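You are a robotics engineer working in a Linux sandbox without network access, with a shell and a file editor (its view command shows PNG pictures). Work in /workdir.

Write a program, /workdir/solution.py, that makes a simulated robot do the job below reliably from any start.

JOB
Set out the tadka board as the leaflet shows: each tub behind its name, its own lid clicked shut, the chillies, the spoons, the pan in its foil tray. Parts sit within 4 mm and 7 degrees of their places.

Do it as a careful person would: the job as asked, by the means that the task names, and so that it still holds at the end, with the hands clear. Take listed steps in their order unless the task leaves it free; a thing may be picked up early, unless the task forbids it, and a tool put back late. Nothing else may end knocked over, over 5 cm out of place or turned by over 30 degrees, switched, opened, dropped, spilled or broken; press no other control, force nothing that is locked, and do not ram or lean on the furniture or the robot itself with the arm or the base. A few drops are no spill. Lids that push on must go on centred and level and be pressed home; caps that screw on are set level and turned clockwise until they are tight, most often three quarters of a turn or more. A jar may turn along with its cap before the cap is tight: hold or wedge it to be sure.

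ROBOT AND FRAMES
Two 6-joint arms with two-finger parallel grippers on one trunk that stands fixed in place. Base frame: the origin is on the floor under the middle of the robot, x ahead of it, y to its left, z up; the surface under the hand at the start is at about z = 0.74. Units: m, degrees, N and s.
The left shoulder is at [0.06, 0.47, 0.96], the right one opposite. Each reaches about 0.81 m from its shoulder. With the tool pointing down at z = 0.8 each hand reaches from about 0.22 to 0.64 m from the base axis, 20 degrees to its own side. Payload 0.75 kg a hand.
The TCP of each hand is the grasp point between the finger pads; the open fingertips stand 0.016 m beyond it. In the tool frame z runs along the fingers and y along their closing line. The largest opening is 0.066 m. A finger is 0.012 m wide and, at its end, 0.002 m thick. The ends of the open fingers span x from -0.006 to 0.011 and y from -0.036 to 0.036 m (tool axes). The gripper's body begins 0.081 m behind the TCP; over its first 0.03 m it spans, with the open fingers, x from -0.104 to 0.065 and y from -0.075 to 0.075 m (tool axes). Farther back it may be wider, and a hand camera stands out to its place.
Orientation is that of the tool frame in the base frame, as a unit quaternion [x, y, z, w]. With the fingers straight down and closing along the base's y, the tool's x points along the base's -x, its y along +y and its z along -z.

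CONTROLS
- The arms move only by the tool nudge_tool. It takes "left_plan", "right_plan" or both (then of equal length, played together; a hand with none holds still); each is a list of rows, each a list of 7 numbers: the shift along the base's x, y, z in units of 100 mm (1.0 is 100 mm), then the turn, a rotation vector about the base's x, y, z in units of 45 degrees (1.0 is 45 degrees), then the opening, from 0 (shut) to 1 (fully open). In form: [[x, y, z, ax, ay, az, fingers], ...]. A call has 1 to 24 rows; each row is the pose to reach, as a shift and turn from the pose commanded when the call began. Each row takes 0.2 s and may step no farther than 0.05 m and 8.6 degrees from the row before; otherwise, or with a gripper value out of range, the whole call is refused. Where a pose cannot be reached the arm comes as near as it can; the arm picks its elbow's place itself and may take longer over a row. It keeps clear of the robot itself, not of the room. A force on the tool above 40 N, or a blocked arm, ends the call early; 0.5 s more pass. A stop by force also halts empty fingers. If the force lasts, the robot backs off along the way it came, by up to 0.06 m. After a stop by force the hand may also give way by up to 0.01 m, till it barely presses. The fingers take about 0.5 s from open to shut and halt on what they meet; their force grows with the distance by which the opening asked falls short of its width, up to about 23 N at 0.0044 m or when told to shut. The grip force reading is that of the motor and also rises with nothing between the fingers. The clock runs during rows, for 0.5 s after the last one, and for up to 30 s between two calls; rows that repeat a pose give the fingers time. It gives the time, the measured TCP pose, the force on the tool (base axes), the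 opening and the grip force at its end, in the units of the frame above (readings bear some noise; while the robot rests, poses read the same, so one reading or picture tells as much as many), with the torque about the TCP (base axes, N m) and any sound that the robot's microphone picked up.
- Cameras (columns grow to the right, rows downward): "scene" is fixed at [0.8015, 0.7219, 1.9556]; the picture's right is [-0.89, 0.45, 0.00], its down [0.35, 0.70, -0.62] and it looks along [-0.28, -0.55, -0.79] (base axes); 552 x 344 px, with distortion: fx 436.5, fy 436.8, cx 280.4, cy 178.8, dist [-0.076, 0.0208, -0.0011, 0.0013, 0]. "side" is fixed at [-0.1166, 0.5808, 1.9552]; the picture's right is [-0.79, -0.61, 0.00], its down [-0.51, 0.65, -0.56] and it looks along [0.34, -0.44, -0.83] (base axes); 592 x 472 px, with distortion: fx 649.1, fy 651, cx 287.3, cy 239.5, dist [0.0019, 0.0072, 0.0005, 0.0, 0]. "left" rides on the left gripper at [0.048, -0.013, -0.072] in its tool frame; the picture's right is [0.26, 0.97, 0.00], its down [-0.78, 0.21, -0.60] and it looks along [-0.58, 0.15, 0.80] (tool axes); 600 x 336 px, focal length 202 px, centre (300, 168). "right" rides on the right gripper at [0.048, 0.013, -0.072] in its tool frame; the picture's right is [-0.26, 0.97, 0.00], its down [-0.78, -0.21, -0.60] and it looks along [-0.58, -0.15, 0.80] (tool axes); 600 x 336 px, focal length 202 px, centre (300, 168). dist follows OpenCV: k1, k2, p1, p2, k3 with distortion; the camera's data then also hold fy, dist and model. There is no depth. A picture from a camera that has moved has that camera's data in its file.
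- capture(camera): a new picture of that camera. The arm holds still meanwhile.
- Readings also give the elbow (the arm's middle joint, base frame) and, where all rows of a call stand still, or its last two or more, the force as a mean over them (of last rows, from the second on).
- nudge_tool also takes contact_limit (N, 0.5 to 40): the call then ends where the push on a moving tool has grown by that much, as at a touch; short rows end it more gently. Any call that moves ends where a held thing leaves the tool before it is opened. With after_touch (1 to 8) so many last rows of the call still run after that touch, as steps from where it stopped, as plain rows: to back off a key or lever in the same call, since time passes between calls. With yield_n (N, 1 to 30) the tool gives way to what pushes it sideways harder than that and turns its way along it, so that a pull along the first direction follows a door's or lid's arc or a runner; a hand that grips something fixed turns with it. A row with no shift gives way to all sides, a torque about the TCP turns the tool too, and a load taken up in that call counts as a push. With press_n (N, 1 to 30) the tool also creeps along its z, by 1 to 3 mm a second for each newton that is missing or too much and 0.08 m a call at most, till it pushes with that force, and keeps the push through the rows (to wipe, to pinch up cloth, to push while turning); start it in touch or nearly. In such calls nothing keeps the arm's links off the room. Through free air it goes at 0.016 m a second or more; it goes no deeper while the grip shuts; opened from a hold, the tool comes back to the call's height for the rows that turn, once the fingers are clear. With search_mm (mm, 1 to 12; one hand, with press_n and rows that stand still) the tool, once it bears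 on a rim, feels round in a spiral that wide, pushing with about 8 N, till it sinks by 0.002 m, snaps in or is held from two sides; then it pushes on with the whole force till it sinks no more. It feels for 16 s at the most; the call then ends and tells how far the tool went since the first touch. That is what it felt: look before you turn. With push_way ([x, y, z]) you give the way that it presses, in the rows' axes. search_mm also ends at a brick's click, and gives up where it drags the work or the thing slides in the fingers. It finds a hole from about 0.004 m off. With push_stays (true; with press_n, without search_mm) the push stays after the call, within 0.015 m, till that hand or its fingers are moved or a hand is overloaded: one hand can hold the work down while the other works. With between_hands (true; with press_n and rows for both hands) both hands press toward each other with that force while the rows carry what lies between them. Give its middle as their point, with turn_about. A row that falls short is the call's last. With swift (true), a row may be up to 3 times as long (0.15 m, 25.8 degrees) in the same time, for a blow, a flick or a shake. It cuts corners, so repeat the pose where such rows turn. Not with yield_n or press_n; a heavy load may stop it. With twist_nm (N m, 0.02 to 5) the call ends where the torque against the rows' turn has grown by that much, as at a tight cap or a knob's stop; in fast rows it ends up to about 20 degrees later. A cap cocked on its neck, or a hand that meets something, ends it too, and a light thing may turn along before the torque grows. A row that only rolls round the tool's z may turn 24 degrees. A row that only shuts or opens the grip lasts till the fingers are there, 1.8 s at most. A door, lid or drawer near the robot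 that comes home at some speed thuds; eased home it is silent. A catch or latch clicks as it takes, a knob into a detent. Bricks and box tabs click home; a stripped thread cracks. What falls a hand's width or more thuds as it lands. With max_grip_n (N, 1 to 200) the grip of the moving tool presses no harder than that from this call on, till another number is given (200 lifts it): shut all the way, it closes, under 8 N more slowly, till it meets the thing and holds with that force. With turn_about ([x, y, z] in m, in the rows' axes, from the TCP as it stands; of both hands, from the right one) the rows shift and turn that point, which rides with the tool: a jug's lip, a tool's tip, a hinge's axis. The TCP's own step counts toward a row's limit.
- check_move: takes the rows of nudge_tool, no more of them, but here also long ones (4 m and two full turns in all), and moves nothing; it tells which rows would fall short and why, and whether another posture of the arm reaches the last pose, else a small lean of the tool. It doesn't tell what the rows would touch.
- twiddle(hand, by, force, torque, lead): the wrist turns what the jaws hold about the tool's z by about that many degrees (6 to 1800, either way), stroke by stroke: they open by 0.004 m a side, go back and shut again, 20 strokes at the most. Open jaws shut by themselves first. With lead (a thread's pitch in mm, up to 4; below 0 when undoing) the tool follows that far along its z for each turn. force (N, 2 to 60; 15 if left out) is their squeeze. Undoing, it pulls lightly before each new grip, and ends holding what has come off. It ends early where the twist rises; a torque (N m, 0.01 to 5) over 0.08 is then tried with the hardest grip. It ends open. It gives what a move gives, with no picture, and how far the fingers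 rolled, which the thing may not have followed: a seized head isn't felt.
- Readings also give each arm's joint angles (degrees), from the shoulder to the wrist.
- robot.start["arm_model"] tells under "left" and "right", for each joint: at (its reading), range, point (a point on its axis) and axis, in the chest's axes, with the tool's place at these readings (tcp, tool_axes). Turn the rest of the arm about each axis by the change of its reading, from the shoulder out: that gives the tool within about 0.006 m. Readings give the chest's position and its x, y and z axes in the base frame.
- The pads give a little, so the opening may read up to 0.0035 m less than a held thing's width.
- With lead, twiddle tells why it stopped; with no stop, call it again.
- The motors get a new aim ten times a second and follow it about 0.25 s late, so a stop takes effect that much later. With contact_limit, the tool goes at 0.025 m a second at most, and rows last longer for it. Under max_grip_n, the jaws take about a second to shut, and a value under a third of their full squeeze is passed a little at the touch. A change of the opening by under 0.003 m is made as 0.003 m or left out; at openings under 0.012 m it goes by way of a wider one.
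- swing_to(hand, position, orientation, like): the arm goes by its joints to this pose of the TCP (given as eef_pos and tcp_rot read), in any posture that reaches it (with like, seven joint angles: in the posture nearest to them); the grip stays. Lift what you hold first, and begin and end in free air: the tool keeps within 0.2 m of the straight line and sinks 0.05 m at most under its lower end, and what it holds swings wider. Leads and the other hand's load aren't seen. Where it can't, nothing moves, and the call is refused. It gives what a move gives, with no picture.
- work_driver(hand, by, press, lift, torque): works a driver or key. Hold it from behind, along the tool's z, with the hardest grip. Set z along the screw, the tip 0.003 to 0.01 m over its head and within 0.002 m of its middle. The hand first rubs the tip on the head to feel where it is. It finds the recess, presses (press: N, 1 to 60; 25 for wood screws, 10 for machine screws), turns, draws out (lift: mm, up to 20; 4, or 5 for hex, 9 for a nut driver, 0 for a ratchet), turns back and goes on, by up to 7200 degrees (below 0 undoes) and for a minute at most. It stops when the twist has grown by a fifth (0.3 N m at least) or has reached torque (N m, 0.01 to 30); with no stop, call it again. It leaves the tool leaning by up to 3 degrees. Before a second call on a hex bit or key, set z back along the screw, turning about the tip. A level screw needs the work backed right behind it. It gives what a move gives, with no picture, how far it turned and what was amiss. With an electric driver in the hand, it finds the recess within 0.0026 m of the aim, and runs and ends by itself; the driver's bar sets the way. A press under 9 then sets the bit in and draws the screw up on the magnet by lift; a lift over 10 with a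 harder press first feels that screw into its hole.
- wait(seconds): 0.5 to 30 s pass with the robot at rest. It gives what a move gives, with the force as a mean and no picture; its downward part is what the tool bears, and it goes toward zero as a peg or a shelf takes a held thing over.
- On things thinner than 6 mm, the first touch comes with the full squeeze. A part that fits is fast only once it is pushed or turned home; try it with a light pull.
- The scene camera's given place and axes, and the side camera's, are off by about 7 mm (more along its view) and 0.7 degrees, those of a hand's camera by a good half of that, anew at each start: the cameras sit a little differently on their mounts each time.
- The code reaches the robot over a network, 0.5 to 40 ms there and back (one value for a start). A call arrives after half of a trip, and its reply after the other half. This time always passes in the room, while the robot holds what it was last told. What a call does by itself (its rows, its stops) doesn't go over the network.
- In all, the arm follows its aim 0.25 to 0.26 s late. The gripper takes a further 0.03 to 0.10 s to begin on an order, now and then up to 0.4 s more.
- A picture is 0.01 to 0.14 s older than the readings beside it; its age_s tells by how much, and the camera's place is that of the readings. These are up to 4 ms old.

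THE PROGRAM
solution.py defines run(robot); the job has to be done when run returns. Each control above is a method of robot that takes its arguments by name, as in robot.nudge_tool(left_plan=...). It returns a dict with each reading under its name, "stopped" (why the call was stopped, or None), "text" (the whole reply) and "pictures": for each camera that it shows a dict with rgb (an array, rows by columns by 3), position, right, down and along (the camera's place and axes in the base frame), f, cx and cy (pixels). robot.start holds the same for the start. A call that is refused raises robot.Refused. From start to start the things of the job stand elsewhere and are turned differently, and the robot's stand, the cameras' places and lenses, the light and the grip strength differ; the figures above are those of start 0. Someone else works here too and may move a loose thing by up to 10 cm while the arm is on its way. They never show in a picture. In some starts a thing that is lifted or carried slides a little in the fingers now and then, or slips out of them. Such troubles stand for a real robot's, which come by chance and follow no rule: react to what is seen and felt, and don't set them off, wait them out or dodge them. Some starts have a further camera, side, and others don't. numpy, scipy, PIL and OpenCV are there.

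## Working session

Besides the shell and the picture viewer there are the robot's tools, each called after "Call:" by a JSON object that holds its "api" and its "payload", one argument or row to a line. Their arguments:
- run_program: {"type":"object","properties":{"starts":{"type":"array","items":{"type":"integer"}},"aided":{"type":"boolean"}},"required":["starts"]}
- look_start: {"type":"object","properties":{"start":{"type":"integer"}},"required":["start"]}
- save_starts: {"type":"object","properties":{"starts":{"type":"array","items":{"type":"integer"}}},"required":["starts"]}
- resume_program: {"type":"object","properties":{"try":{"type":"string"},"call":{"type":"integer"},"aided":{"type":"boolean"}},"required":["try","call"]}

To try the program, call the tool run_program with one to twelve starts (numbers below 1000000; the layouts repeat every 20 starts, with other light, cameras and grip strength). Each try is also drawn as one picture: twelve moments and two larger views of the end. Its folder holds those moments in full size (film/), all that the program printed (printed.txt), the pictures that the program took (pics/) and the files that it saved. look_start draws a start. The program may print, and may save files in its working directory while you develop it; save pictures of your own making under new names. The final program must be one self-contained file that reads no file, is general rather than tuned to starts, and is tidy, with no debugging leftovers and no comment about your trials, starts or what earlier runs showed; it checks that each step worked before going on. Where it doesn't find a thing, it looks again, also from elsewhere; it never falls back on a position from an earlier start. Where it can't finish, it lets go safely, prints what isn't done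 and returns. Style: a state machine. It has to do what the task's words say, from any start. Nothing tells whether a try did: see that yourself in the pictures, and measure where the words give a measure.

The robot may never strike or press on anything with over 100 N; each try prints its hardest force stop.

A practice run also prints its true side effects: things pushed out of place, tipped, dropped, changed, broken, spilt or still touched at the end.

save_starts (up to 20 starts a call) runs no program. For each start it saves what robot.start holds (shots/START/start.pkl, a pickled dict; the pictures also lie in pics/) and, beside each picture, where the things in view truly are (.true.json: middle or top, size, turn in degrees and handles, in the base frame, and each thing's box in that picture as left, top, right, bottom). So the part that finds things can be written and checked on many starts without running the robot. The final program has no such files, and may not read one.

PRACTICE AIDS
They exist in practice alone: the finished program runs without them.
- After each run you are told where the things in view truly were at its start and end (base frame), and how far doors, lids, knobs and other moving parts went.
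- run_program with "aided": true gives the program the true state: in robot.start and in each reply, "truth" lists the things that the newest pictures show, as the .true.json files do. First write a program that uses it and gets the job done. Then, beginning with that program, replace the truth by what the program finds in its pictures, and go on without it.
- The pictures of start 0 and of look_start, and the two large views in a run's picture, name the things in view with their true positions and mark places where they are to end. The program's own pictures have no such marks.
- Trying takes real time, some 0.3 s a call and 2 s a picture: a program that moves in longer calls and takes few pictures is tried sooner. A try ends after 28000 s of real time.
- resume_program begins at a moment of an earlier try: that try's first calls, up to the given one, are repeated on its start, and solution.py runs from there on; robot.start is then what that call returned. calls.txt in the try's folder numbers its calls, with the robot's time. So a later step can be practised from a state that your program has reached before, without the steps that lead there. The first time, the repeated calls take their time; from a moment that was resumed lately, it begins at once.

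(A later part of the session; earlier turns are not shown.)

```bash
cd /workdir; ls runs/037_start41/pics | tail -12; ls runs/037_start41/film | head -20; sed -n 1,200p dev/util.py | grep -n "^def" ; python3 - <<'E'
import pickle,json,glob
f=sorted(glob.glob('shots/*/*.true.json')+glob.glob('shots/*/pics/*.true.json'))
for x in f[:40]:
    d=json.load(open(x))
    T=d if isinstance(d,list) else d.get('things',d)
    for t in T:
        if 'foil' in t['name'] or 'board' in t['name']: print(t)
    break
E
```

```text
335_left.json
335_left.png
337_left.json
337_left.png
348_left.json
348_left.png
350_left.json
350_left.png
355_left.json
355_left.png
359_left.json
359_left.png
00_349s.png
01_367s.png
02_387s.png
03_387s.png
04_408s.png
05_430s.png
06_455s.png
07_479s.png
08_505s.png
09_505s.png
10_533s.png
11_537s.png
6:def shot(s): return pickle.load(open(f'/workdir/shots/{s}/start.pkl','rb'))
7:def shot_truth(s): return json.load(open(f'/workdir/shots/{s}/pics/000_scene.true.json'))['things']
8:def cam_pose(c): return pose(c['position'],Rotation.from_matrix(np.array([c['right'],c['down'],c['along']]).T).as_matrix())
9:def read_pose(h,r): return pose(r[h+'_eef_pos'],Rotation.from_quat(r[h+'_tcp_rot']).as_matrix())
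10:def board_truth(t):
12:def captures(run):
21:def save(n,im): cv2.imwrite(f'/workdir/view/{n}.png',np.ascontiguousarray(np.clip(im,0,255).astype(np.uint8)[...,::-1]))
22:def canvas(view,k=1.5,gamma=1.0):
24:def dots(im,uv,k=1.5,col=(0,255,0),r=1):
26:def text(im,t,y=14): cv2.putText(im,t,(3,y),0,.45,(0,0,0),3); cv2.putText(im,t,(3,y),0,.45,(255,255,0),1)
27:def sheet(n,ims,cols):
32:def readq(h,r):
35:def plot(series,w=300,h=200,title='',ylim=None,marks=True):
45:def load_cal(run):
48:def refine_shape(items,x0,sd,reaches=(8,6,4,3,2,1.5),thr=.04,quiet=False):
65:def views(run,tag=None):
71:def upright(im): return np.ascontiguousarray(im[::-1,::-1])
72:def closeup(v,p,size,px=400,gamma=.8,up=UP):
79:def planeview(v,T,x0,x1,y0,y1,k=4,gamma=.8,grid=10):
91:def make(name):
98:def truth_pose(t):
104:def overlay(v,th,place,size,px=300,solids=()):
111:def fit_shape(items,x0,sd,reaches=(6,4,3,2,1.5),thr=.04):
131:def seen_as(v,shape,place): return (v,shape(apply(inverse(place),v.eye)).placed(place))
132:def near_views(V,p,d,n=9): return sorted([v for v in V if v.shows(v.project(p)) and norm(v.eye-p)<d],key=lambda v:norm(v.eye-p))[:n]
133:def pics(run,ns,name='p',cols=3,k=1.0,gamma=.8,crop=None):
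141:def rec(run):
145:def vw(run,n,cal=None):
148:def snap(run,k):
153:def unroll(v,place,k=2,kz=3,gamma=.7,span=110):
160:def tool_at(cal,h,r):
162:def truth_of(r,name):
{'name': 'tadka board', 'centre': [0.444, -0.033, 0.771], 'size': [0.29, 0.26, 0.062], 'yaw': -92.0, 'tilt': 0, 'foot_top_z': [0.74, 0.802], 'box': [100, 0, 335, 209]}
{'name': 'foil drip tray', 'centre': [0.455, 0.338, 0.762], 'size': [0.122, 0.122, 0.027], 'yaw': -85.0, 'tilt': 0, 'foot_top_z': [0.749, 0.776], 'box': [409, 142, 462, 203]}
```

```bash
cd /workdir/dev; sed -n 72,78p util.py; sed -n 141,147p util.py; cat > g1.py <<'E'
from util import *
run='037_start41'
R,L,F=rec(run)
caps=[k for k,(n,a,r) in enumerate(L) if n=='capture']
print(caps)
ims=[]
for n in (5,6,7):
    v=vw(run,n)
    p=np.array([0.349,0.076,0.765])
    ims.append(closeup(v,p,0.17,px=520))
sheet('p',ims,3)
E
python3 g1.py
```

```text
def closeup(v,p,size,px=400,gamma=.8,up=UP):
    """a virtual camera aimed at p; returns the picture and a function that projects into it"""
    p=np.array(p,float); z=unit(p-v.eye); x=unit(np.cross(z,up)); y=np.cross(z,x); f=px*norm(p-v.eye)/size; R=np.array([x,y,z]).T
    g=(np.stack(np.meshgrid(np.arange(px),np.arange(px)),-1)-px/2)/f; P=v.eye+np.concatenate([g,np.ones((px,px,1))],-1)@R.T
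    im=(255*(v.sample(v.rgb,v.project(P),cv2.INTER_CUBIC,cv2.BORDER_CONSTANT).clip(0,255)/255)**gamma).astype(np.uint8)
    def proj(Q): l=(np.asarray(Q)-v.eye)@R; return l[...,:2]/l[...,2:]*f+px/2
    return im,proj
def rec(run):
    """calibrated views of a traced run, numbered from 1 as in log.txt"""
    if run not in _CAP: _CAP[run]=(pickle.load(open(f'/workdir/runs/{run}/rec.pkl','rb')),pickle.load(open(f'/workdir/runs/{run}/log.pkl','rb')),[f for f in sorted(glob.glob(f'/workdir/runs/{run}/pics/*.png'),key=lambda f:int(os.path.basename(f).split('_')[0])) if not os.path.basename(f).startswith('000_')])
    return _CAP[run]
def vw(run,n,cal=None):
    R,L,F=rec(run); r=R[n-1]; p=dict(L[r['call']][2]['pictures'][r['hand']]); p['rgb']=cv2.imread(F[n-1-len(R)])[...,::-1].copy()
    v=View(p,r['camera'] if cal is None else cal.camera(r['hand'],r['q']),r['hand'],r['q']); v.tool=r['tool'] if cal is None else cal.tool(r['hand'],r['q']); v.r=r; v.n=n; v.width=r['width']; cover_fingers(v,v.tool,r['width']); return v
[2, 4, 6, 23, 27, 81, 83, 85, 96, 98, 103, 106]Traceback (most recent call last):
  File "/workdir/dev/g1.py", line 11, in <module>
    sheet('p',ims,3)
    ~~~~~^^^^^^^^^^^
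  File "/workdir/dev/util.py", line 28, in sheet
    H=max(i.shape[0] for i in ims);W=max(i.shape[1] for i in ims)
  File "/workdir/dev/util.py", line 28, in <genexpr>
    H=max(i.shape[0] for i in ims);W=max(i.shape[1] for i in ims)
          ^^^^^^^
AttributeError: 'tuple' object has no attribute 'shape'
```

```bash
cd /workdir/dev; sed -i 's/for n in (5,6,7)/for n in (6,7,8)/; s/px=520))/px=520)[0])/' g1.py; python3 g1.py
```

```text
[2, 4, 6, 23, 27, 81, 83, 85, 96, 98, 103, 106]
```

View /workdir/view/p.png

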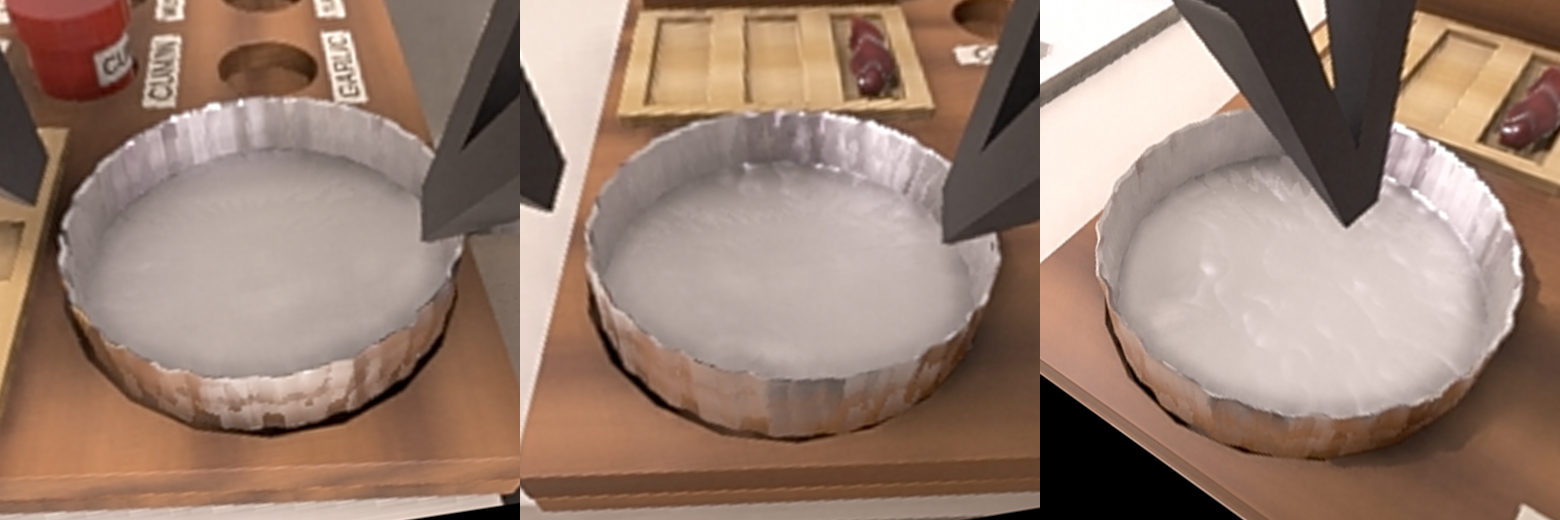

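```bash
cd /workdir; ls runs/030_start41; for r in runs/02[0-9]_* runs/03[0-5]_*; do n=$(grep -c -i "rub\|press\|push" $r/log.txt 2>/dev/null); echo -n "$(basename $r):$n "; done; echo; grep -i -h "rub\|press\|push" runs/02[3-9]_*/log.txt runs/03[0-5]_*/log.txt | cut -c1-220 | head -20; cat exp/x4.py | head -40
```

```text
calls.txt
film
film.png
log.txt
pics
printed.txt
solution.py
020_start41:0 021_start41:10 022_start41:8 023_start41:0 024_start41:10 025_start41:0 026_start41:0 027_start41:0 028_start41:0 029_start0: 030_start41:0 031_start41:0 032_start41:0 033_start41:0 034_start41:0 035_start41:0 
  push 3 r[-0.  -0.   0.1] s[-0.2  0.   1.6] [-1.4, 3.2, 15.1] 
  RESULT 120 push (array([ 1.5, -1. ,  8. ]), 9) z 1.6 15.1
  push 3 r[-0.3 -0.2 -0.1] s[ 0.3 -0.1  2.6] [0.0, 0.6, 11.4] 
  RESULT 210 push (array([ 1.5, -1. ,  6. ]), 7) z 2.6 11.4
  push 3 r[-0.  -0.3  0.3] s[1.4 1.2 1.2] [0.7, 0.2, 8.9] 
  RESULT 300 push (array([ 0.5, -1. ,  6. ]), 6) z 1.2 8.9
  push 3 r[-0.4 -0.1  0.1] s[-0.  -1.   1.1] [1.7, -1.9, 10.4] 
  RESULT 120 push (array([-0.3,  1. ,  6. ]), 7) z 1.1 10.4
  push 3 r[-0.1 -0.2  0. ] s[ 0.1 -0.3  1.5] [-2.6, 2.3, 13.5] 
  RESULT 210 push (array([-0.3, -0. ,  0. ]), 1) z 1.5 13.5
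def run(robot):
    def go(*asks,dz=0,**k):
        r=robot.nudge_tool(left_plan=[[0,0,dz,0,0,0,a/66] for a in asks],**k); return r['left_gripper_width']*1000,r['left_grip_force'],r['time']
    for name,pre,asks,mg in (('24',[24],[3,3],200),('8',[8],[3,3],200),('6.5',[6.5],[3],200),('66,24',[66,24],[3,3],200),('66,8',[66,8],[3,3],200),('ramp',[24],[20,16,12.5,9.3,6.1,3],200),
                          ('small',[3.6],[3,3],200),('14',[14],[3],200),('8m6',[8],[3,3],6),('24>2',[24],[2,2],200),('8>2',[8],[2,2],200)):
        go(24,max_grip_n=mg); out=[]
        for i in range(12):
            for p in pre: w0=go(p)[0]
            if i>=6: go(pre[-1],dz=.03*(-1)**i)
            w,f,t=go(*asks); out.append(f'{w0:.1f}>{w:.1f}'+(f'/{f:.0f}' if f>.7 else ''))
        print(name,' '.join(out))
```

```bash
cd /workdir; grep -h "RESULT\|push\|rub\|side" runs/021_*/log.txt runs/022_*/log.txt runs/024_*/log.txt | cut -c1-160 | head -40; tail -60 runs/024_start41/solution.py | cut -c1-200 | grep -v "^RES\|^_SNAP\|pickle" | tail -42
```

```text
  RESULT placed (array([-1.6, -0.9,  5. ]), 5)
  RESULT touch (array([-0.6, -0.9,  4. ]), 5) r[-0.1 -0.1  0.1] s[ 0.4 -1.   5.7] [-1.3, 3.9, 11.4]
  push 2 r[-0.  -0.1 -0.1] s[ 0.2 -0.8 -0. ] [0.4, -0.7, 7.1] 
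  RESULT push 2 (array([-0.6, -0.9,  3. ]), 4) r[-0.  -0.1 -0.1] s[ 0.2 -0.8  5.7] [0.4, -0.7, 7.1]
  push 4 r[ 0.  -0.  -0.2] s[ 0.  -0.7 -0.1] [1.1, -2.3, 8.8] 
  RESULT push 4 (array([-0.6, -0.9,  3. ]), 4) r[ 0.  -0.  -0.2] s[ 0.  -0.7  5.6] [1.1, -2.3, 8.8]
  RESULT wiggle 4 (array([-0.6, -0.9,  3. ]), 4) r[ 0.4  0.1 -0.3] s[-1.2 -0.3  5.5] [1.6, -1.9, 12.2]
  push 6 r[ 0.3 -0.1 -0.4] s[-1.2 -0.1 -0. ] [0.2, -1.1, 12.8] 
  RESULT push 6 (array([-0.6, -0.9,  3. ]), 4) r[ 0.3 -0.1 -0.4] s[-1.2 -0.1  5.5] [0.2, -1.1, 12.8]
  push 8 r[ 0.3 -0.1 -0.4] s[-1.2 -0.   0. ] [0.4, -2.6, 13.1] 
  RESULT push 8 (array([-1.6, -0.9,  3. ]), 4) r[ 0.3 -0.1 -0.4] s[-1.2 -0.   5.5] [0.4, -2.6, 13.1]
  RESULT wiggle 8 (array([-1.6, -0.9,  3. ]), 4) r[ 0.3  0.1 -0.8] s[-3.2 -0.5  5.3] [-0.2, -1.9, 15.4]
  push 11 r[ 0.3  0.1 -0.8] s[-3.1 -0.4 -0. ] [1.0, -2.4, 18.6] 
  RESULT push 11 (array([-1.6, -0.9,  3. ]), 4) r[ 0.3  0.1 -0.8] s[-3.1 -0.4  5.3] [1.0, -2.4, 18.6]
  RESULT off (array([-1.6, -0.9,  4. ]), 5) r[0.1 0.  0.1] s[-6.1  8.8 57.3] [3.2, -3.7, -1.8]
  RESULT placed (array([-0.5,  0.1,  7. ]), 7)
  RESULT touch (array([-1.5, -0.9,  5. ]), 5) r[-0.  -0.1  0.1] s[0.2 0.1 6.1] [-0.1, 0.9, 3.8]
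  push 2 r[ 0.  -0.4  0.1] s[ 0.5  0.6 -0.7] [-0.3, -1.2, 3.9] 
  RESULT push 2 (array([-1.5, -0.9,  4. ]), 5) r[ 0.  -0.4  0.1] s[0.5 0.6 5.4] [-0.3, -1.2, 3.9]
  push 4 r[ 0.2 -0.4 -0.1] s[ 0.6  1.2 -0.3] [-1.5, 1.5, 8.8] 
  RESULT push 4 (array([-1.5, -0.9,  4. ]), 5) r[ 0.2 -0.4 -0.1] s[0.6 1.2 5.1] [-1.5, 1.5, 8.8]
  push 6 r[ 0.3 -0.5 -0.3] s[ 0.9  1.2 -0.2] [-0.4, 1.7, 12.3] 
  RESULT push 6 (array([-1.5, -0.9,  4. ]), 5) r[ 0.3 -0.5 -0.3] s[0.9 1.2 4.9] [-0.4, 1.7, 12.3]
  RESULT wiggle 6 (array([-1.5, -0.9,  3. ]), 5) r[ 0.7 -0.3 -0.9] s[-2.3  1.1  4.4] [-3.5, 3.9, 15.2]
  push 9 r[ 0.5 -0.3 -0.9] s[-2.   1.  -0.3] [-3.4, 4.0, 19.3] 
  RESULT push 9 (array([-1.5, -0.9,  3. ]), 6) r[ 0.5 -0.3 -0.9] s[-2.   1.   4.1] [-3.4, 4.0, 19.3]
  RESULT off (array([-1.5, -0.9,  4. ]), 5) r[0.2 0.1 0.2] s[ 7.2  0.1 58.1] [-0.3, 0.8, -2.0]
  RESULT placed (array([0.5, 0.1, 7. ]), 7)
  RESULT 120 touch (array([ 1.5, -1. ,  8. ]), 8) z 1.8 8.9
  push 3 r[-0.  -0.   0.1] s[-0.2  0.   1.6] [-1.4, 3.2, 15.1] 
  RESULT 120 push (array([ 1.5, -1. ,  8. ]), 9) z 1.6 15.1
  RESULT 210 touch (array([ 1.5, -1. ,  6. ]), 7) z 2.7 9.5
  push 3 r[-0.3 -0.2 -0.1] s[ 0.3 -0.1  2.6] [0.0, 0.6, 11.4] 
  RESULT 210 push (array([ 1.5, -1. ,  6. ]), 7) z 2.6 11.4
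  RESULT 300 touch (array([ 0.5, -1. ,  5. ]), 5) z 4.4 7.5
  push 3 r[-0.  -0.3  0.3] s[1.4 1.2 1.2] [0.7, 0.2, 8.9] 
  RESULT 300 push (array([ 0.5, -1. ,  6. ]), 6) z 1.2 8.9
  RESULT placed (array([0.5, 0.1, 5. ]), 6)
  RESULT 120 touch (array([ 0.7, -0. ,  5. ]), 6) z 3.5 1.6
  push 3 r[-0.4 -0.1  0.1] s[-0.  -1.   1.1] [1.7, -1.9, 10.4] 
    _J[0]=s
    if not globals().get('RESUME'): _init(s,robot)
    else:
        import base64; s.__dict__.update(_loads(base64.b64decode(RESUME),robot)); _REFRESH(s)
        Job.survey=lambda s: State.CHOOSE
Job.__init__=_newinit
def run(robot):
    R=Rec(robot); t0=time.time()
    try: _run(R)
    except Exception: _log(traceback.format_exc()); print(traceback.format_exc()[-600:])
    finally:


_K=[0]
def _tr(s):
    for n,k,r in s.robot.log[::-1]:
        for t in r.get('truth') or []:
            if 'foil' in t['name']: return (apply(inverse(s.scene.board.place),t['centre'])[:3]/MM-[-73,-60,0]).round(1),t['tilt']
def _check(s):
    arm,part=s.transfer.arm,s.part
    _log('  RESULT placed',_tr(s))
    arm.set_opening(FULL_OPENING); views=[s.look(arm)]; views=s.overview()+views; s.scene.refit(part,views)
    def rep(t): _log('  RESULT',t,_tr(s),f'z {(arm.tool[2,3]-tool[2,3])/MM:.1f}',arm.reply[arm.hand+'_contact_force'][2]); return _tr(s)[1]<2 and _tr(s)[0][2]<2
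    ok=_tr(s)[1]<2; arm.opening=2*MM
    for k,a in enumerate((120,210,300,30,165,255,345,75)):
        if ok: break
        high=s.scene.board.place[:3,:3]@bearings(a*DEG); top=apply(s.scene.board.place@part.goal,5*MM*UP)+45*MM*high
        outward=math.atan2(*(top-shoulder(arm.hand))[1::-1])
        tool=pose(top,from_rotvec(np.cross(high,UP)*12*DEG)@tool_rotation(outward,5*DEG))@pose(-FINGER_EDGES[1])
        if k==0: s.travel(arm,raised(tool,.055))
        arm.move(raised(tool,.02))
        arm.move(raised(tool,2*MM),stride=.005,free=False); ok=rep(f'{a} touch')
        if not ok: arm.push_down(tool,3 if k<4 else 6); ok=rep(f'{a} push')
        arm.move(raised(tool,.02),stride=.01,free=False)
    if arm.tool[2,3]<.8: arm.move(raised(arm.tool,.04))
    arm.set_opening(FULL_OPENING); s.calibration.loosen_board(1*MM); part.place=s.scene.board.place@part.goal
    views=[s.look(arm)]; views=s.overview()+views; s.scene.refit(part,views)
    _K[0]+=1; s.tries.clear()
    return State.PLAN if _K[0]<4 and ok else State.END
Job.check=_check
Job.open_parts=lambda s: [s.scene.foil] if s.tries[State.RECOVER]<3 else []
Job.inspect=lambda s: State.END
```

```bash
cd /workdir/dev; cat > g2.py <<'E'
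from util import *
import collections
for f in sorted(glob.glob('../runs/*/log.pkl')):
    run=f.split('/')[2]
    if int(run[:3])<17: continue
    L=pickle.load(open(f,'rb')); B=None; seq=[]; broke=False
    for k,(n,a,r) in enumerate(L):
        if not isinstance(r,dict): continue
        B=truth_of(r,'board') or B; t=truth_of(r,'foil')
        if not t or not B: continue
        P=pose(B['centre'],rot_z(B['yaw']*DEG)); c=apply(inverse(P),t['centre'])/MM-[-73,-60,0]
        if norm(c[:2])>6 or t['centre'][2]>.778: continue
        if max(r.get('left_grip_force',0),r.get('right_grip_force',0))>14 and min(r.get('left_gripper_width',1),r.get('right_gripper_width',1))<.006: broke=True
        if broke: break
        free=min(r.get('left_gripper_width',1),r.get('right_gripper_width',1))>.008
        s='%d:%d/%d'%((t['yaw']-B['yaw'])%180,round(t['centre'][2]*1000-765),t['tilt'])
        if free and (not seq or seq[-1]!=s): seq.append(s)
    if seq: print(run[:3],' '.join(seq)[:420])
E
python3 g2.py
```

```text
019 87:7/7 151:7/7 68:8/6 69:9/5 158:11/3 158:11/2 70:8/7 74:5/4
020 90:7/7
021 88:6/5 87:5/5 87:4/4 87:5/5
022 87:8/7 86:8/7 86:5/5
024 84:8/7 84:6/6 82:7/6 81:7/6 164:6/6 166:1/1 32:0/0 75:2/1 76:2/1 76:1/1 76:0/0 166:1/0 167:1/1
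025 82:4/3 80:2/1 79:2/1 124:1/1 127:10/9 127:9/9 35:4/2 33:4/3
031 85:7/7 84:8/8 82:7/7 81:7/6 121:1/0 122:3/2
032 132:7/7 132:8/7 132:8/8 131:8/8 132:8/8 131:8/8 131:7/7 86:7/7 85:7/6 89:7/7 90:8/7 90:8/8 90:8/7 89:7/7 88:8/7 87:7/7 40:7/7 41:8/7 42:8/7 87:8/4 87:7/7 88:8/7 87:7/7 87:8/7 88:8/8 88:9/8 87:8/8 88:9/8 130:7/7 130:8/7 131:7/7 88:2/0 88:2/1 91:2/1 95:2/2
033 132:11/1 129:7/7 131:7/7 132:7/7 131:5/5 132:7/4 42:7/7 41:7/7 40:7/6 86:6/6 90:6/6
034 84:7/6 83:7/7 85:11/4 86:8/8 87:8/8 41:12/6 42:7/7 43:7/7 44:7/7 175:7/6 175:7/7
035 133:7/7 134:7/7
036 132:7/7 131:9/8 130:9/9 129:9/9 129:9/8 130:8/7 130:8/8 130:7/7 129:8/8 128:8/8 124:6/6 124:7/6 124:6/6 124:6/5 124:6/6 123:6/6 122:5/4 120:1/0 119:0/0 119:1/0
037 135:8/7 135:7/7 136:7/6 137:7/7 137:7/6 138:7/6 139:7/6 140:7/6 139:6/6 140:7/7 140:7/6 140:6/6 140:7/7 140:7/6 140:6/6 139:6/6 140:7/6 140:6/6 139:6/6 140:7/6 140:6/6 139:7/6 140:7/6 140:6/6 140:7/6 141:6/6 140:6/6 141:7/6 141:6/5 142:7/6 140:6/5
```

```bash
cd /workdir
cat > exp/x3.py <<'E'
def _tr(s):
    for n,k,r in s.robot.log[::-1]:
        T=r.get('truth') or []
        for t in T:
            if 'foil' in t['name']:
                c=(apply(inverse(s.scene.board.place),t['centre'])[:3]/MM-[-73,-60,0])
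                return c,t['tilt'],t['yaw']
HF=[30,30,24,36,24,36,20,20]; _N=[0]
Foil.way_in=lambda self,grip: [(self.dipped(unit(grip*(1,1,0)),2.5,0,HF[_N[0]]),NO_PUSH)]*2
def _set_down(s):
    arm,part=s.transfer.arm,s.part; off=np.zeros(2)
    for k in range(5):
        s.see_held()
        try: arm.settle(s.above(off*MM))
        except Slip: pass
        c,t,y=_tr(s); _log('  hover',c.round(1),t,y)
        if norm(c[:2])<0.8: break
        off=off-c[:2]
    part.place = s.scene.board.place @ s.transfer.target
    s.let_go(arm,part.gape)
    return State.CHECK
Job.set_down=_set_down
def _check(s):
    part=s.part; c,t,y=_tr(s); _log('  RESULT',_N[0],HF[_N[0]],len(s.robot.log),c.round(1),t,y); s.tries[part]=0; s.tries[part,State.PLAN]=0
    _N[0]+=1; part.done=False
    part.place=s.scene.board.place@part.goal
    if _N[0]>=len(HF) or any(r.get('left_grip_force',0)>20 or r.get('right_grip_force',0)>20 for n,k,r in s.robot.log[3:]): return State.END
    return State.CHOOSE
Job.check=_check
Job.open_parts=lambda s: [s.scene.foil] if s.tries[State.RECOVER]<7 and s.scene.foil.place is not None else []
Job.inspect=lambda s: State.END
Job.bring_board=lambda s: (s.tries.update({State.BRING_BOARD:9}),State.CHOOSE)[1]

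def _nip(self):
    ask = 4.0 * MM; out=[]
    for attempt in range(24):
        with contextlib.suppress(Slip):
            self.set_opening((12 - attempt % 5) * MM, max_grip_n=200)
            self.set_opening(ask, rows=2)
        out.append('%.1f>%.1f/%.1f'%(ask/MM,self.width/MM,self.grip))
        if self.grip > max(1.5, 3.0 - 0.15 * attempt) + min(1.0,3.5 * max(0.0, self.width / MM - 2.7)):
            break
        if self.grip<2: ask = max(2.5*MM, ask-0.4*MM)
    _log('  nip',*out)
Arm.nip=_nip

def run(robot,_r=run):
    globals()['print']=lambda *a,**k: None
    _r(robot)
E
python3 dev/build.py dev/trace.py exp/res.py exp/x3.py && python3 -c "import solution"
```

```text
(no output)
```

Call:
{"api": "resume_program", "payload": {
  "try": "015_start41",
  "call": 215,
  "aided": true
}}

```text
start 41: the program ran to its end; ended at 714 s after 314 calls; force stops 0; side effects: none; picture: runs/038_start41/film.png
truly, at the start (base frame, m): tadka board middle [0.483, 0.03, 0.771], turned -87.0 degrees; ghee tub middle [0.607, -0.195, 0.773], turned -90.0 degrees; hing tub middle [0.527, -0.195, 0.773], turned -90.0 degrees; cumin tub middle [0.607, -0.355, 0.773], turned -90.0 degrees; mustard tub middle [0.527, -0.275, 0.773], turned -90.0 degrees; garlic tub middle [0.539, -0.364, 0.773], turned 158.0 degrees; turmeric tub middle [0.596, -0.288, 0.773], turned 118.0 degrees; large ghee spoon middle [0.609, 0.313, 0.818], turned -92.0 degrees; medium cumin spoon middle [0.61, 0.417, 0.811], turned -92.0 degrees; small hing spoon middle [0.606, 0.366, 0.806], turned -92.0 degrees; foil drip tray middle [0.505, 0.426, 0.762], turned -92.0 degrees; black tadka pan middle [0.377, 0.386, 0.77], turned -84.0 degrees; whole chilli middle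 [0.433, 0.294, 0.755], turned -101.0 degrees; whole chilli middle [0.485, 0.291, 0.755], turned -92.0 degrees; whole chilli middle [0.538, 0.289, 0.755], turned -83.0 degrees; yellow lid middle [0.367, -0.275, 0.755], turned 90.0 degrees
truly, at the end (base frame, m): tadka board middle [0.408, 0.002, 0.771], turned -89.0 degrees; ghee tub middle [0.607, -0.195, 0.773], turned -90.0 degrees; hing tub middle [0.527, -0.195, 0.773], turned -90.0 degrees; cumin tub middle [0.422, -0.035, 0.776], turned -94.0 degrees; mustard tub middle [0.527, -0.275, 0.773], turned -90.0 degrees; garlic tub middle [0.539, -0.364, 0.773], turned 157.0 degrees; turmeric tub middle [0.613, -0.263, 0.773], turned 119.0 degrees; large ghee spoon middle [0.609, 0.313, 0.818], turned -92.0 degrees; medium cumin spoon middle [0.61, 0.417, 0.811], turned -92.0 degrees; small hing spoon middle [0.605, 0.366, 0.806], turned -92.0 degrees; foil drip tray middle [0.348, 0.072, 0.772], turned -49.0 degrees; black tadka pan middle [0.377, 0.386, 0.77], turned -84.0 degrees; whole chilli middle [0.46, 0.035, 0.774], turned 0.0 degrees; whole chilli middle [0.485, 0.291, 0.755], turned -92.0 degrees; whole chilli middle [0.538, 0.289, 0.755], turned -83.0 degrees; yellow lid middle [0.367, -0.275, 0.755], turned 90.0 degrees
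```

```bash
cd /workdir/dev; ./lg.sh 038 | grep "nip\|hover\|RESULT\|!!" | cut -c1-170
```

```text
  nip 4.0>4.2/0.3 3.6>4.5/0.0 3.2>3.0/0.4 2.8>2.7/2.3 2.8>3.0/0.4 2.5>2.7/2.6
  hover [ 1.6  0.1 29. ] 0 -138.0
  hover [ 0.6 -0.9 29. ] 0 -138.0
  hover [-0.4 -0.8 29. ] 0 -138.0
  hover [ 1.6  1.2 30. ] 1 -139.0
  hover [-1.3  0.2 29. ] 0 -138.0
  RESULT 0 30 42 [-0.4 -0.8  6. ] 7 -139.0
  nip 4.0>4.2/0.1 3.6>3.3/0.4 3.2>4.2/0.1 2.8>2.7/2.1 2.8>3.6/0.2 2.5>2.7/1.7 2.5>3.0/0.5 2.5>3.0/0.1 2.5>3.0/0.3 2.5>2.7/1.0 2.5>3.0/0.0 2.5>3.0/0.0 2.5>2.7/3.
  hover [ 0.5 -1.9 30. ] 1 176.0
  hover [ 0.6  0.1 30. ] 1 177.0
  RESULT 1 30 87 [ 1.6 -0.9 10. ] 3 177.0
  nip 4.0>4.5/0.1 3.6>3.9/2.4 3.6>3.9/2.2 3.6>3.6/1.6 3.2>3.3/2.6 3.2>3.3/2.4 3.2>3.3/2.6 3.2>3.3/2.7 3.2>3.6/0.6 2.8>3.0/3.0
  hover [-1.5  4.1 23. ] 3 -177.0
  hover [ 0.5  0.1 21. ] 3 -177.0
  RESULT 2 24 134 [ 0.4 -0.9  6. ] 6 -176.0
  nip 4.0>4.2/1.6 3.6>4.2/0.4 3.2>3.3/2.5 3.2>3.3/3.6
  hover [ 3.4 -2.9 30. ] 5 132.0
  hover [ 0.4  1.1 32. ] 5 131.0
  hover [-0.6  0.1 31. ] 5 131.0
  RESULT 3 36 165 [ 1.4 -1.9  6. ] 7 130.0
  nip 4.0>3.9/0.2 3.6>3.9/0.9 3.2>3.3/0.2 2.8>3.6/0.3 2.5>2.7/2.3 2.5>3.6/0.0 2.5>3.0/0.3 2.5>2.7/2.5
  hover [-0.6 -2.9 23. ] 2 86.0
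  hover [ 0.4 -0.9 24. ] 2 86.0
  hover [-0.6  1.1 23. ] 2 86.0
  hover [ 0.4  0.1 23. ] 2 86.0
  RESULT 4 24 206 [-0.6 -0.9  5. ] 6 86.0
  nip 4.0>3.9/0.1 3.6>3.6/0.1 3.2>2.7/0.8 2.8>3.3/0.4 2.5>3.3/0.6 2.5>2.7/1.2 2.5>2.7/2.8
  hover [ 0.3 -1.9 37. ] 1 42.0
  hover [ 0.3 -0.9 37. ] 1 42.0
  hover [ 0.4  1.1 38. ] 1 42.0
  hover [-1.7 -0.8 37. ] 1 42.0
  hover [ 0.3  1.2 37. ] 1 42.0
  RESULT 5 36 254 [0.3 0.2 6. ] 6 40.0
  nip 4.0>3.6/0.3 3.6>3.6/1.3 3.2>3.6/1.4 2.8>3.6/3.3 2.8>3.3/5.2
  hover [-1.  -2.8 21. ] 1 -7.0
  hover [ 0.  -0.8 21. ] 0 -6.0
  hover [ 0.   0.2 21. ] 1 -6.0
  RESULT 6 20 285 [1.  0.2 6. ] 6 -7.0
  nip 4.0>3.9/0.1 3.6>4.2/0.4 3.2>3.0/2.5 3.2>3.9/0.0 2.8>2.7/2.5
  hover [-1.3 -4.8 21. ] 2 -49.0
  hover [ 0.8  0.2 21. ] 2 -49.0
  hover [-0.2  0.2 21. ] 1 -49.0
  RESULT 7 20 315 [1.8 0.2 6. ] 6 -49.0
```

```bash
cd /workdir; for r in 021 022 024 031 032 033 034 035 036 037 038; do echo -n "$r: "; grep -h "refit foil" runs/${r}_*/log.txt | python3 -c "
import sys,re,math
o=[]
for l in sys.stdin:
    m=re.search(r'miss r\[([^\]]*)\] s\[([^\]]*)\]',l); q=re.findall(r'(\d\.\d\d)/\d+',l)
    if not m: continue
    r=[float(x) for x in m.group(1).split()]; s=[float(x) for x in m.group(2).split()]
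    if math.hypot(s[0],s[1])>8: continue
    o.append('%d/%.0f(%.0f,%.0f,%.0f)%s'%(math.degrees(math.atan2(-r[0],r[1]))%360,math.hypot(r[0],r[1]),*s,max(q)[1:]))
print(' '.join(o))"; done
```

```text
021: 327/4(2,1,2).84
022: 66/2(0,-1,3).63 287/4(2,2,3).84
024: 256/7(3,3,7).80 265/7(2,1,6).89 104/3(1,-1,3).70 71/0(1,0,-0).89 90/0(1,0,-0).91 18/0(2,-0,-1).90 296/0(1,-0,-1).90 45/0(1,-0,-1).88 56/1(1,-0,0).85 0/1(2,-0,1).87 355/1(2,-0,0).93 333/0(2,-0,-1).91 0/1(1,0,-0).88 75/0(1,0,-0).91
031: 272/6(0,6,8).79 270/9(-0,5,8).81 330/1(2,-0,0).82 326/1(2,-0,0).88
032: 332/5(-0,-1,5).76 337/6(0,-1,6).81 341/7(-0,-1,7).84 337/6(-0,-1,6).85 89/10(5,-2,7).85 92/10(5,-2,7).86 104/11(5,0,7).85 105/11(5,0,7).84 293/8(0,-1,6).83 296/8(-1,-1,7).87 0/6(2,-2,8).89 177/6(2,-2,8).89 255/5(-1,1,4).77 268/7(-1,-1,6).72 112/4(-1,-2,4).76 92/9(-2,-2,7).89 305/1(2,-0,1).91 296/1(2,-0,1).90 10/1(-2,-7,-3).74 61/5(-1,-3,-4).74
033: 
034: 
035: 
036: 215/6(3,0,6).80 211/5(4,0,5).88 278/1(2,0,0).87 270/0(2,-0,-0).87 137/6(6,4,9).62 115/4(7,2,-5).73
037: 105/4(-1,-1,5).77
038: 0/7(-0,-1,7).88 148/3(4,-1,10).83 140/3(4,-1,10).86 238/5(2,2,6).83 181/6(4,-0,5).81 48/5(0,-2,5).88 39/6(1,-1,5).85 84/6(2,-2,6).89
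```

```bash
cd /workdir
cat dev/resume.py; grep -n "snap" dev/trace.py | cut -c1-220; python3 - <<'E'
import pickle
s=pickle.load(open('/workdir/runs/036_start41/snap.pkl','rb'))
print([(x[0],x[1],x[2]) if not isinstance(x,dict) else list(x.items())[:3] for x in s].__repr__()[:600] if isinstance(s,list) else list(s)[:10])
E
```

```text
"""resume.py RUN 'part' [nth]: writes exp/res.py with the job's state before that part is planned"""
import sys,base64
from util import *
run=os.path.basename(glob.glob(f'/workdir/runs/{sys.argv[1]}*')[0]); S=pickle.load(open(f'/workdir/runs/{run}/snap.pkl','rb'))
ks=[k for k,s in enumerate(S) if s[2]=='plan' and snap(run,k).part.name==sys.argv[2]] if not sys.argv[2].isdigit() else [k for k,s in enumerate(S) if s[0]==int(sys.argv[2])]
k=ks[int(sys.argv[3]) if len(sys.argv)>3 else 0]
open('/workdir/exp/res.py','w').write(f'RESUME={base64.b64encode(S[k][3])!r}\n'); print(run,'call',S[k][0],len(S[k][3]))
71:    if b is not None and (reply.get("stopped") or reply.get("heard") not in(None,"snap")): _log("  EVENT",s.hand,(reply.get("stopped") or "").replace("; the commanded pose is now the measured one","")[-60:],reply.get(
101:        _log(f'real {time.time()-t0:.0f}s'); R.dump(); pickle.dump(_REC,open('rec.pkl','wb')); pickle.dump(_SNAP,open('snap.pkl','wb'))
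[(0, 0, 'choose'), (0, 0, 'plan'), (74, 8, 'choose'), (74, 8, 'plan'), (97, 11, 'choose'), (105, 14, 'choose'), (105, 14, 'plan'), (148, 22, 'choose'), (148, 22, 'plan'), (156, 25, 'plan'), (191, 33, 'choose'), (191, 33, 'plan'), (194, 33, 'choose'), (194, 33, 'plan'), (194, 33, 'choose'), (194, 33, 'plan'), (194, 33, 'choose'), (194, 33, 'plan'), (194, 33, 'choose'), (194, 33, 'plan'), (194, 33, 'choose'), (194, 33, 'plan'), (194, 33, 'choose'), (194, 33, 'plan'), (194, 33, 'choose')]
```

```bash
cd /workdir; cp exp/res.py exp/res_015.py; cd dev; python3 resume.py 036 105; cd ..; cat > exp/x5.py <<'E'
def _go(s):
    L,R=s.arms; foil=s.scene.foil; G=s.scene.board.place@foil.goal; c=G[:3,3]
    s.take_turn(R)
    for heading,lean in itertools.product((80,60,100,45),(45,35,55)):
        tool=viewpoint(c+0.01*UP,heading*DEG,lean*DEG,0.27)
        if slack(R.joints(tool))>10*DEG and s.way(R,tool): break
    _log('view',heading,lean,tool[:3,3].round(3)); s.travel(R,tool); s.look(R)
    L.opening=6*MM
    def P(r,a,z): return pose(c+r*MM*(G[:3,:3]@bearings(a*DEG))+z*MM*UP,tool_rotation(-70*DEG,15*DEG))@pose(-FINGERTIP)
    s.travel(L,P(0,0,70)); L.move(P(0,0,14),stride=.015)
    for a in (0,180,90,270,45,225,135,315,0,180):
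        L.move(P(45,a,14),stride=.02); L.move(P(60,a,14),stride=.004,free=False)
        t=apply(inverse(G)@L.tool,FINGERTIP)/MM; f=L.reply['left_contact_force']
        L.move(P(40,a,14),P(0,0,14),stride=.02,free=False)
        R.read(L.reply); s.look(R)
        tr={x['name']:x for x in s.robot.log[-1][2]['truth']}
        _log('push',a,t.round(1),f,[tr[k]['centre']+[tr[k]['yaw']] for k in ('foil drip tray','tadka board') if k in tr])
    L.move(P(0,0,70))
    return State.END
Job.choose=_go
E
python3 dev/build.py dev/trace.py exp/res.py exp/x5.py && python3 -c "import solution"
```

```text
036_start41 call 105 128053
```

Call:
{"api": "resume_program", "payload": {
  "try": "036_start41",
  "call": 320,
  "aided": true
}}

```text
start 41: the program ran to its end; ended at 599 s after 47 calls; force stops 0; side effects: none; picture: runs/039_start41/film.png
truly, at the start (base frame, m): tadka board middle [0.483, 0.03, 0.771], turned -87.0 degrees; ghee tub middle [0.607, -0.195, 0.773], turned -90.0 degrees; hing tub middle [0.527, -0.195, 0.773], turned -90.0 degrees; cumin tub middle [0.607, -0.355, 0.773], turned -90.0 degrees; mustard tub middle [0.527, -0.275, 0.773], turned -90.0 degrees; garlic tub middle [0.539, -0.364, 0.773], turned 158.0 degrees; turmeric tub middle [0.596, -0.288, 0.773], turned 118.0 degrees; large ghee spoon middle [0.609, 0.313, 0.818], turned -92.0 degrees; medium cumin spoon middle [0.61, 0.417, 0.811], turned -92.0 degrees; small hing spoon middle [0.606, 0.366, 0.806], turned -92.0 degrees; foil drip tray middle [0.505, 0.426, 0.762], turned -92.0 degrees; black tadka pan middle [0.377, 0.386, 0.77], turned -84.0 degrees; whole chilli middle [0.433, 0.294, 0.755], turned -101.0 degrees; whole chilli middle [0.485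, 0.291, 0.755], turned -92.0 degrees; whole chilli middle [0.538, 0.289, 0.755], turned -83.0 degrees; yellow lid middle [0.367, -0.275, 0.755], turned 90.0 degrees
truly, at the end (base frame, m): tadka board middle [0.409, 0.003, 0.771], turned -89.0 degrees; ghee tub middle [0.607, -0.195, 0.773], turned -90.0 degrees; hing tub middle [0.527, -0.195, 0.773], turned -90.0 degrees; cumin tub middle [0.422, -0.034, 0.776], turned -94.0 degrees; mustard tub middle [0.527, -0.275, 0.773], turned -90.0 degrees; garlic tub middle [0.539, -0.364, 0.773], turned 157.0 degrees; turmeric tub middle [0.613, -0.263, 0.773], turned 119.0 degrees; large ghee spoon middle [0.609, 0.313, 0.818], turned -92.0 degrees; medium cumin spoon middle [0.61, 0.417, 0.811], turned -92.0 degrees; small hing spoon middle [0.605, 0.366, 0.806], turned -92.0 degrees; foil drip tray middle [0.347, 0.073, 0.772], turned -170.0 degrees; black tadka pan middle [0.377, 0.386, 0.77], turned -84.0 degrees; whole chilli middle [0.46, 0.036, 0.774], turned 1.0 degrees; whole chilli middle [0.485, 0.291, 0.755], turned -92.0 degrees; whole chilli middle [0.538, 0.289, 0.755], turned -83.0 degrees; yellow lid middle [0.367, -0.275, 0.755], turned 90.0 degrees
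Not done: ghee tub, hing tub, mustard tub, garlic tub, turmeric tub, yellow lid, green lid, black lid, white lid, blue lid, left chilli, middle chilli, medium spoon, small spoon, large spoon, foil tray, pan
```

```bash
cd /workdir/dev; ./lg.sh 039 | cut -c1-170
```

```text
view 80 45 [ 0.3 -0.1  0.9]
  loosen 6.2
push 0 [53.2  3.  14.3] [-7.5, 14.2, 8.0] [[0.347, 0.072, 0.771, -149.0], [0.409, 0.002, 0.771, -89.0]]
push 180 [-50.8  -4.   17.7] [2.8, -8.3, -0.8] [[0.346, 0.073, 0.772, -150.0], [0.409, 0.003, 0.771, -89.0]]
push 90 [ 2.9 52.9 13.2] [-7.6, 4.9, 1.8] [[0.347, 0.073, 0.771, -150.0], [0.409, 0.003, 0.771, -89.0]]
push 270 [ -2.5 -51.5  15.2] [5.7, -4.5, -0.1] [[0.348, 0.076, 0.772, -144.0], [0.409, 0.003, 0.771, -89.0]]
push 45 [38.6 36.3 10.8] [-8.6, 12.3, 4.2] [[0.347, 0.073, 0.771, -147.0], [0.409, 0.003, 0.771, -89.0]]
push 225 [-39.6 -39.   19.8] [3.5, -4.1, 3.0] [[0.349, 0.063, 0.775, -153.0], [0.409, 0.003, 0.771, -89.0]]
push 135 [-35.5  33.1  13.6] [-3.6, -3.2, -0.9] [[0.347, 0.074, 0.772, -169.0], [0.409, 0.003, 0.771, -89.0]]
push 315 [ 38.7 -35.1  14. ] [-1.6, 6.2, 0.8] [[0.347, 0.074, 0.771, -169.0], [0.409, 0.003, 0.771, -89.0]]
push 0 [52.1  3.8 11.4] [-4.8, 9.7, 2.7] [[0.347, 0.074, 0.771, -169.0], [0.409, 0.003, 0.771, -89.0]]
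push 180 [-51.2  -3.   17.9] [3.3, -8.0, -0.9] [[0.347, 0.073, 0.772, -170.0], [0.409, 0.003, 0.771, -89.0]]
real 68s
```

```bash
cd /workdir
grep -n "def tool_rotation" -A8 src/*.py | cut -c1-170; grep -n "FINGER_EDGES\|FINGERTIP =" src/24_gripper.py src/10_geometry.py | head -3; sed -n 1,40p src/24_gripper.py | cut -c1-170; grep -n "def pinch(" -A6 src/*.py | cut -c1-170
```

```text
src/10_geometry.py:128:def tool_rotation(heading, lean):
src/10_geometry.py-129-    """Fingers down, then leaning toward the heading; they close across it, the camera trails."""
src/10_geometry.py-130-    return rot_z(heading) @ rot_y(math.pi - lean)
src/10_geometry.py-131-
src/10_geometry.py-132-
src/10_geometry.py-133-# ----------------------------------------------------------------------------------------------
src/10_geometry.py-134-# Kinematics: waist, shoulder, elbow, forearm roll, wrist pitch, wrist roll.
src/10_geometry.py-135-# ----------------------------------------------------------------------------------------------
src/10_geometry.py-136-SIDES = {"left": 1, "right": -1}
src/24_gripper.py:7:FINGERTIP = np.array([0.0042, 0.0, 0.0155])
src/24_gripper.py:9:FINGER_EDGES = np.array([[14.7, 14.4, -14], [8.9, 0.1, 16.3], [-0.4, -0.65, 14.3], [-18.05, 4.2, -35]]) * MM
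src/24_gripper.py:52:    for side, (outer, front, back, inner) in zip((1, -1), on_fingers(FINGER_EDGES, width)):


# ----------------------------------------------------------------------------------------------
# The gripper, in the tool's frame. A finger's points are given for the shut finger on the +y side.
# ----------------------------------------------------------------------------------------------
FULL_OPENING = 0.066
FINGERTIP = np.array([0.0042, 0.0, 0.0155])
CAMERA = np.array([0.048, 0.0, -0.072])
FINGER_EDGES = np.array([[14.7, 14.4, -14], [8.9, 0.1, 16.3], [-0.4, -0.65, 14.3], [-18.05, 4.2, -35]]) * MM
KNUCKLE = [[17.8, 4, -30], [17.8, 22, -30]]
FINGER_PIECES = [np.array(piece) * MM for piece in (
    [[8.9, -0.8, 16.3], [8.9, 0.7, 16.3], [-0.4, -0.7, 14.3], [-0.4, 0.7, 14.3], *KNUCKLE,
     *itertools.product((-25.7, 21.2), (6.2, 24), (-55,))],
    [[19.2 + 9.3 * math.cos(a), y, -49.8 + 9.3 * math.sin(a)]
     for a in np.arange(12) * math.pi / 6 for y in (4.7, 25)] + KNUCKLE,
    list(itertools.product((-20, 21.2), (6.2, 24.3), (-53, -77))))]


def on_fingers(points, width):
    """The points as they lie on either finger at this opening."""
    return [(points + [0, width / 2, 0]) * [1, side, 1] for side in (1, -1)]


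def lattice(xs, ys, zs):
    """All points with these coordinates, given in mm."""
    return np.array(list(itertools.product(xs, ys, zs))) * MM


def gripper_points(width):
    """Points all over the gripper, and the room that each needs round it."""
    sections = []
    for depth in (0, 4, 9, 15, 22, 30, 39, 50, 62, 75):
        xs = np.linspace(-0.4 - 0.36 * depth, 8.9 + (0.19 if depth < 50 else 0.28) * depth, 3 + depth // 20)
        sections.append(lattice(xs, (0.1 * depth - 0.7, min(25, 0.8 + 0.46 * depth)), [16.3 - depth]))
        sections[-1][:, 2] -= (8.9 * MM - sections[-1][:, 0]) * 0.21 * (depth == 0)
    points = np.vstack([*on_fingers(np.vstack(sections), width),
                        lattice((-20, 0, 20), np.linspace(-75, 75, 9), (-73, -98)),
                        lattice((35, 50, 65), (-28, -9, 9, 28), (-68, -92)),
                        lattice((-110, -83, -55), np.linspace(-45, 45, 5), (-92, -140)),
                        lattice((-35, 0, 35), (-35, 0, 35), (-130, -170, -210))])
src/24_gripper.py:44:def pinch(point, heading, lean, depth=0.0):
src/24_gripper.py-45-    """The tool's pose with the point between its fingers, this deep behind their tips."""
src/24_gripper.py-46-    rotation = tool_rotation(heading, lean)
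src/24_gripper.py-47-    return pose(point - rotation @ (FINGERTIP - depth * UP), rotation)
src/24_gripper.py-48-
src/24_gripper.py-49-
src/24_gripper.py-50-def finger_outline(width):
```

```bash
cd /workdir; python3 - <<'E'
s=open('exp/x5.py').read()
a=s.index("    def P(r,a,z)"); b=s.index("        t=apply(")
s=s[:a]+'''    def P(r,h,lean,z): return pose(c+r*MM*math.copysign(1,lean)*bearings(h*DEG)+z*MM*UP,tool_rotation(h*DEG,lean*DEG))@pose(-FINGERTIP)
    s.travel(L,P(0,-90,30,70)); L.move(P(0,-90,30,25),stride=.015)
    for a in ((-90,30),(-90,-20),(-90,30),(-90,-20),(0,30),(0,-20),(0,30),(0,-20),(-45,30),(-45,-20)):
        L.move(P(0,*a,25)); L.move(P(44,*a,10),stride=.02); L.settle(P(44,*a,10)); L.move(P(57,*a,10),stride=.004,free=False)
'''+s[b:]
s=s.replace("L.move(P(40,a,14),P(0,0,14),stride=.02,free=False)","L.move(P(40,*a,11),P(0,*a,25),stride=.02,free=False)").replace("L.move(P(0,0,70))","L.move(raised(L.tool,.05))").replace("L.opening=6*MM","L.opening=3*MM")
open('exp/x5.py','w').write(s)
E
python3 dev/build.py dev/trace.py exp/res.py exp/x5.py && python3 -c "import solution"
```

```text
(no output)
```

Call:
{"api": "resume_program", "payload": {
  "try": "036_start41",
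  "call": 320,
  "aided": true
}}

```text
start 41: the program ran to its end; ended at 640 s after 76 calls; force stops 0; side effects: none; picture: runs/040_start41/film.png
truly, at the start (base frame, m): tadka board middle [0.483, 0.03, 0.771], turned -87.0 degrees; ghee tub middle [0.607, -0.195, 0.773], turned -90.0 degrees; hing tub middle [0.527, -0.195, 0.773], turned -90.0 degrees; cumin tub middle [0.607, -0.355, 0.773], turned -90.0 degrees; mustard tub middle [0.527, -0.275, 0.773], turned -90.0 degrees; garlic tub middle [0.539, -0.364, 0.773], turned 158.0 degrees; turmeric tub middle [0.596, -0.288, 0.773], turned 118.0 degrees; large ghee spoon middle [0.609, 0.313, 0.818], turned -92.0 degrees; medium cumin spoon middle [0.61, 0.417, 0.811], turned -92.0 degrees; small hing spoon middle [0.606, 0.366, 0.806], turned -92.0 degrees; foil drip tray middle [0.505, 0.426, 0.762], turned -92.0 degrees; black tadka pan middle [0.377, 0.386, 0.77], turned -84.0 degrees; whole chilli middle [0.433, 0.294, 0.755], turned -101.0 degrees; whole chilli middle [0.485, 0.291, 0.755], turned -92.0 degrees; whole chilli middle [0.538, 0.289, 0.755], turned -83.0 degrees; yellow lid middle [0.367, -0.275, 0.755], turned 90.0 degrees
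truly, at the end (base frame, m): tadka board middle [0.406, 0.006, 0.771], turned -90.0 degrees; ghee tub middle [0.607, -0.195, 0.773], turned -90.0 degrees; hing tub middle [0.527, -0.195, 0.773], turned -90.0 degrees; cumin tub middle [0.419, -0.031, 0.776], turned -94.0 degrees; mustard tub middle [0.527, -0.275, 0.773], turned -90.0 degrees; garlic tub middle [0.539, -0.364, 0.773], turned 157.0 degrees; turmeric tub middle [0.613, -0.263, 0.773], turned 119.0 degrees; large ghee spoon middle [0.609, 0.313, 0.818], turned -92.0 degrees; medium cumin spoon middle [0.61, 0.417, 0.811], turned -92.0 degrees; small hing spoon middle [0.605, 0.366, 0.806], turned -92.0 degrees; foil drip tray middle [0.345, 0.078, 0.766], turned -147.0 degrees; black tadka pan middle [0.377, 0.386, 0.77], turned -84.0 degrees; whole chilli middle [0.458, 0.038, 0.774], turned 0.0 degrees; whole chilli middle [0.485, 0.291, 0.755], turned -92.0 degrees; whole chilli middle [0.538, 0.289, 0.755], turned -83.0 degrees; yellow lid middle [0.367, -0.275, 0.755], turned 90.0 degrees
Not done: ghee tub, hing tub, mustard tub, garlic tub, turmeric tub, yellow lid, green lid, black lid, white lid, blue lid, left chilli, middle chilli, medium spoon, small spoon, large spoon, foil tray, pan
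```

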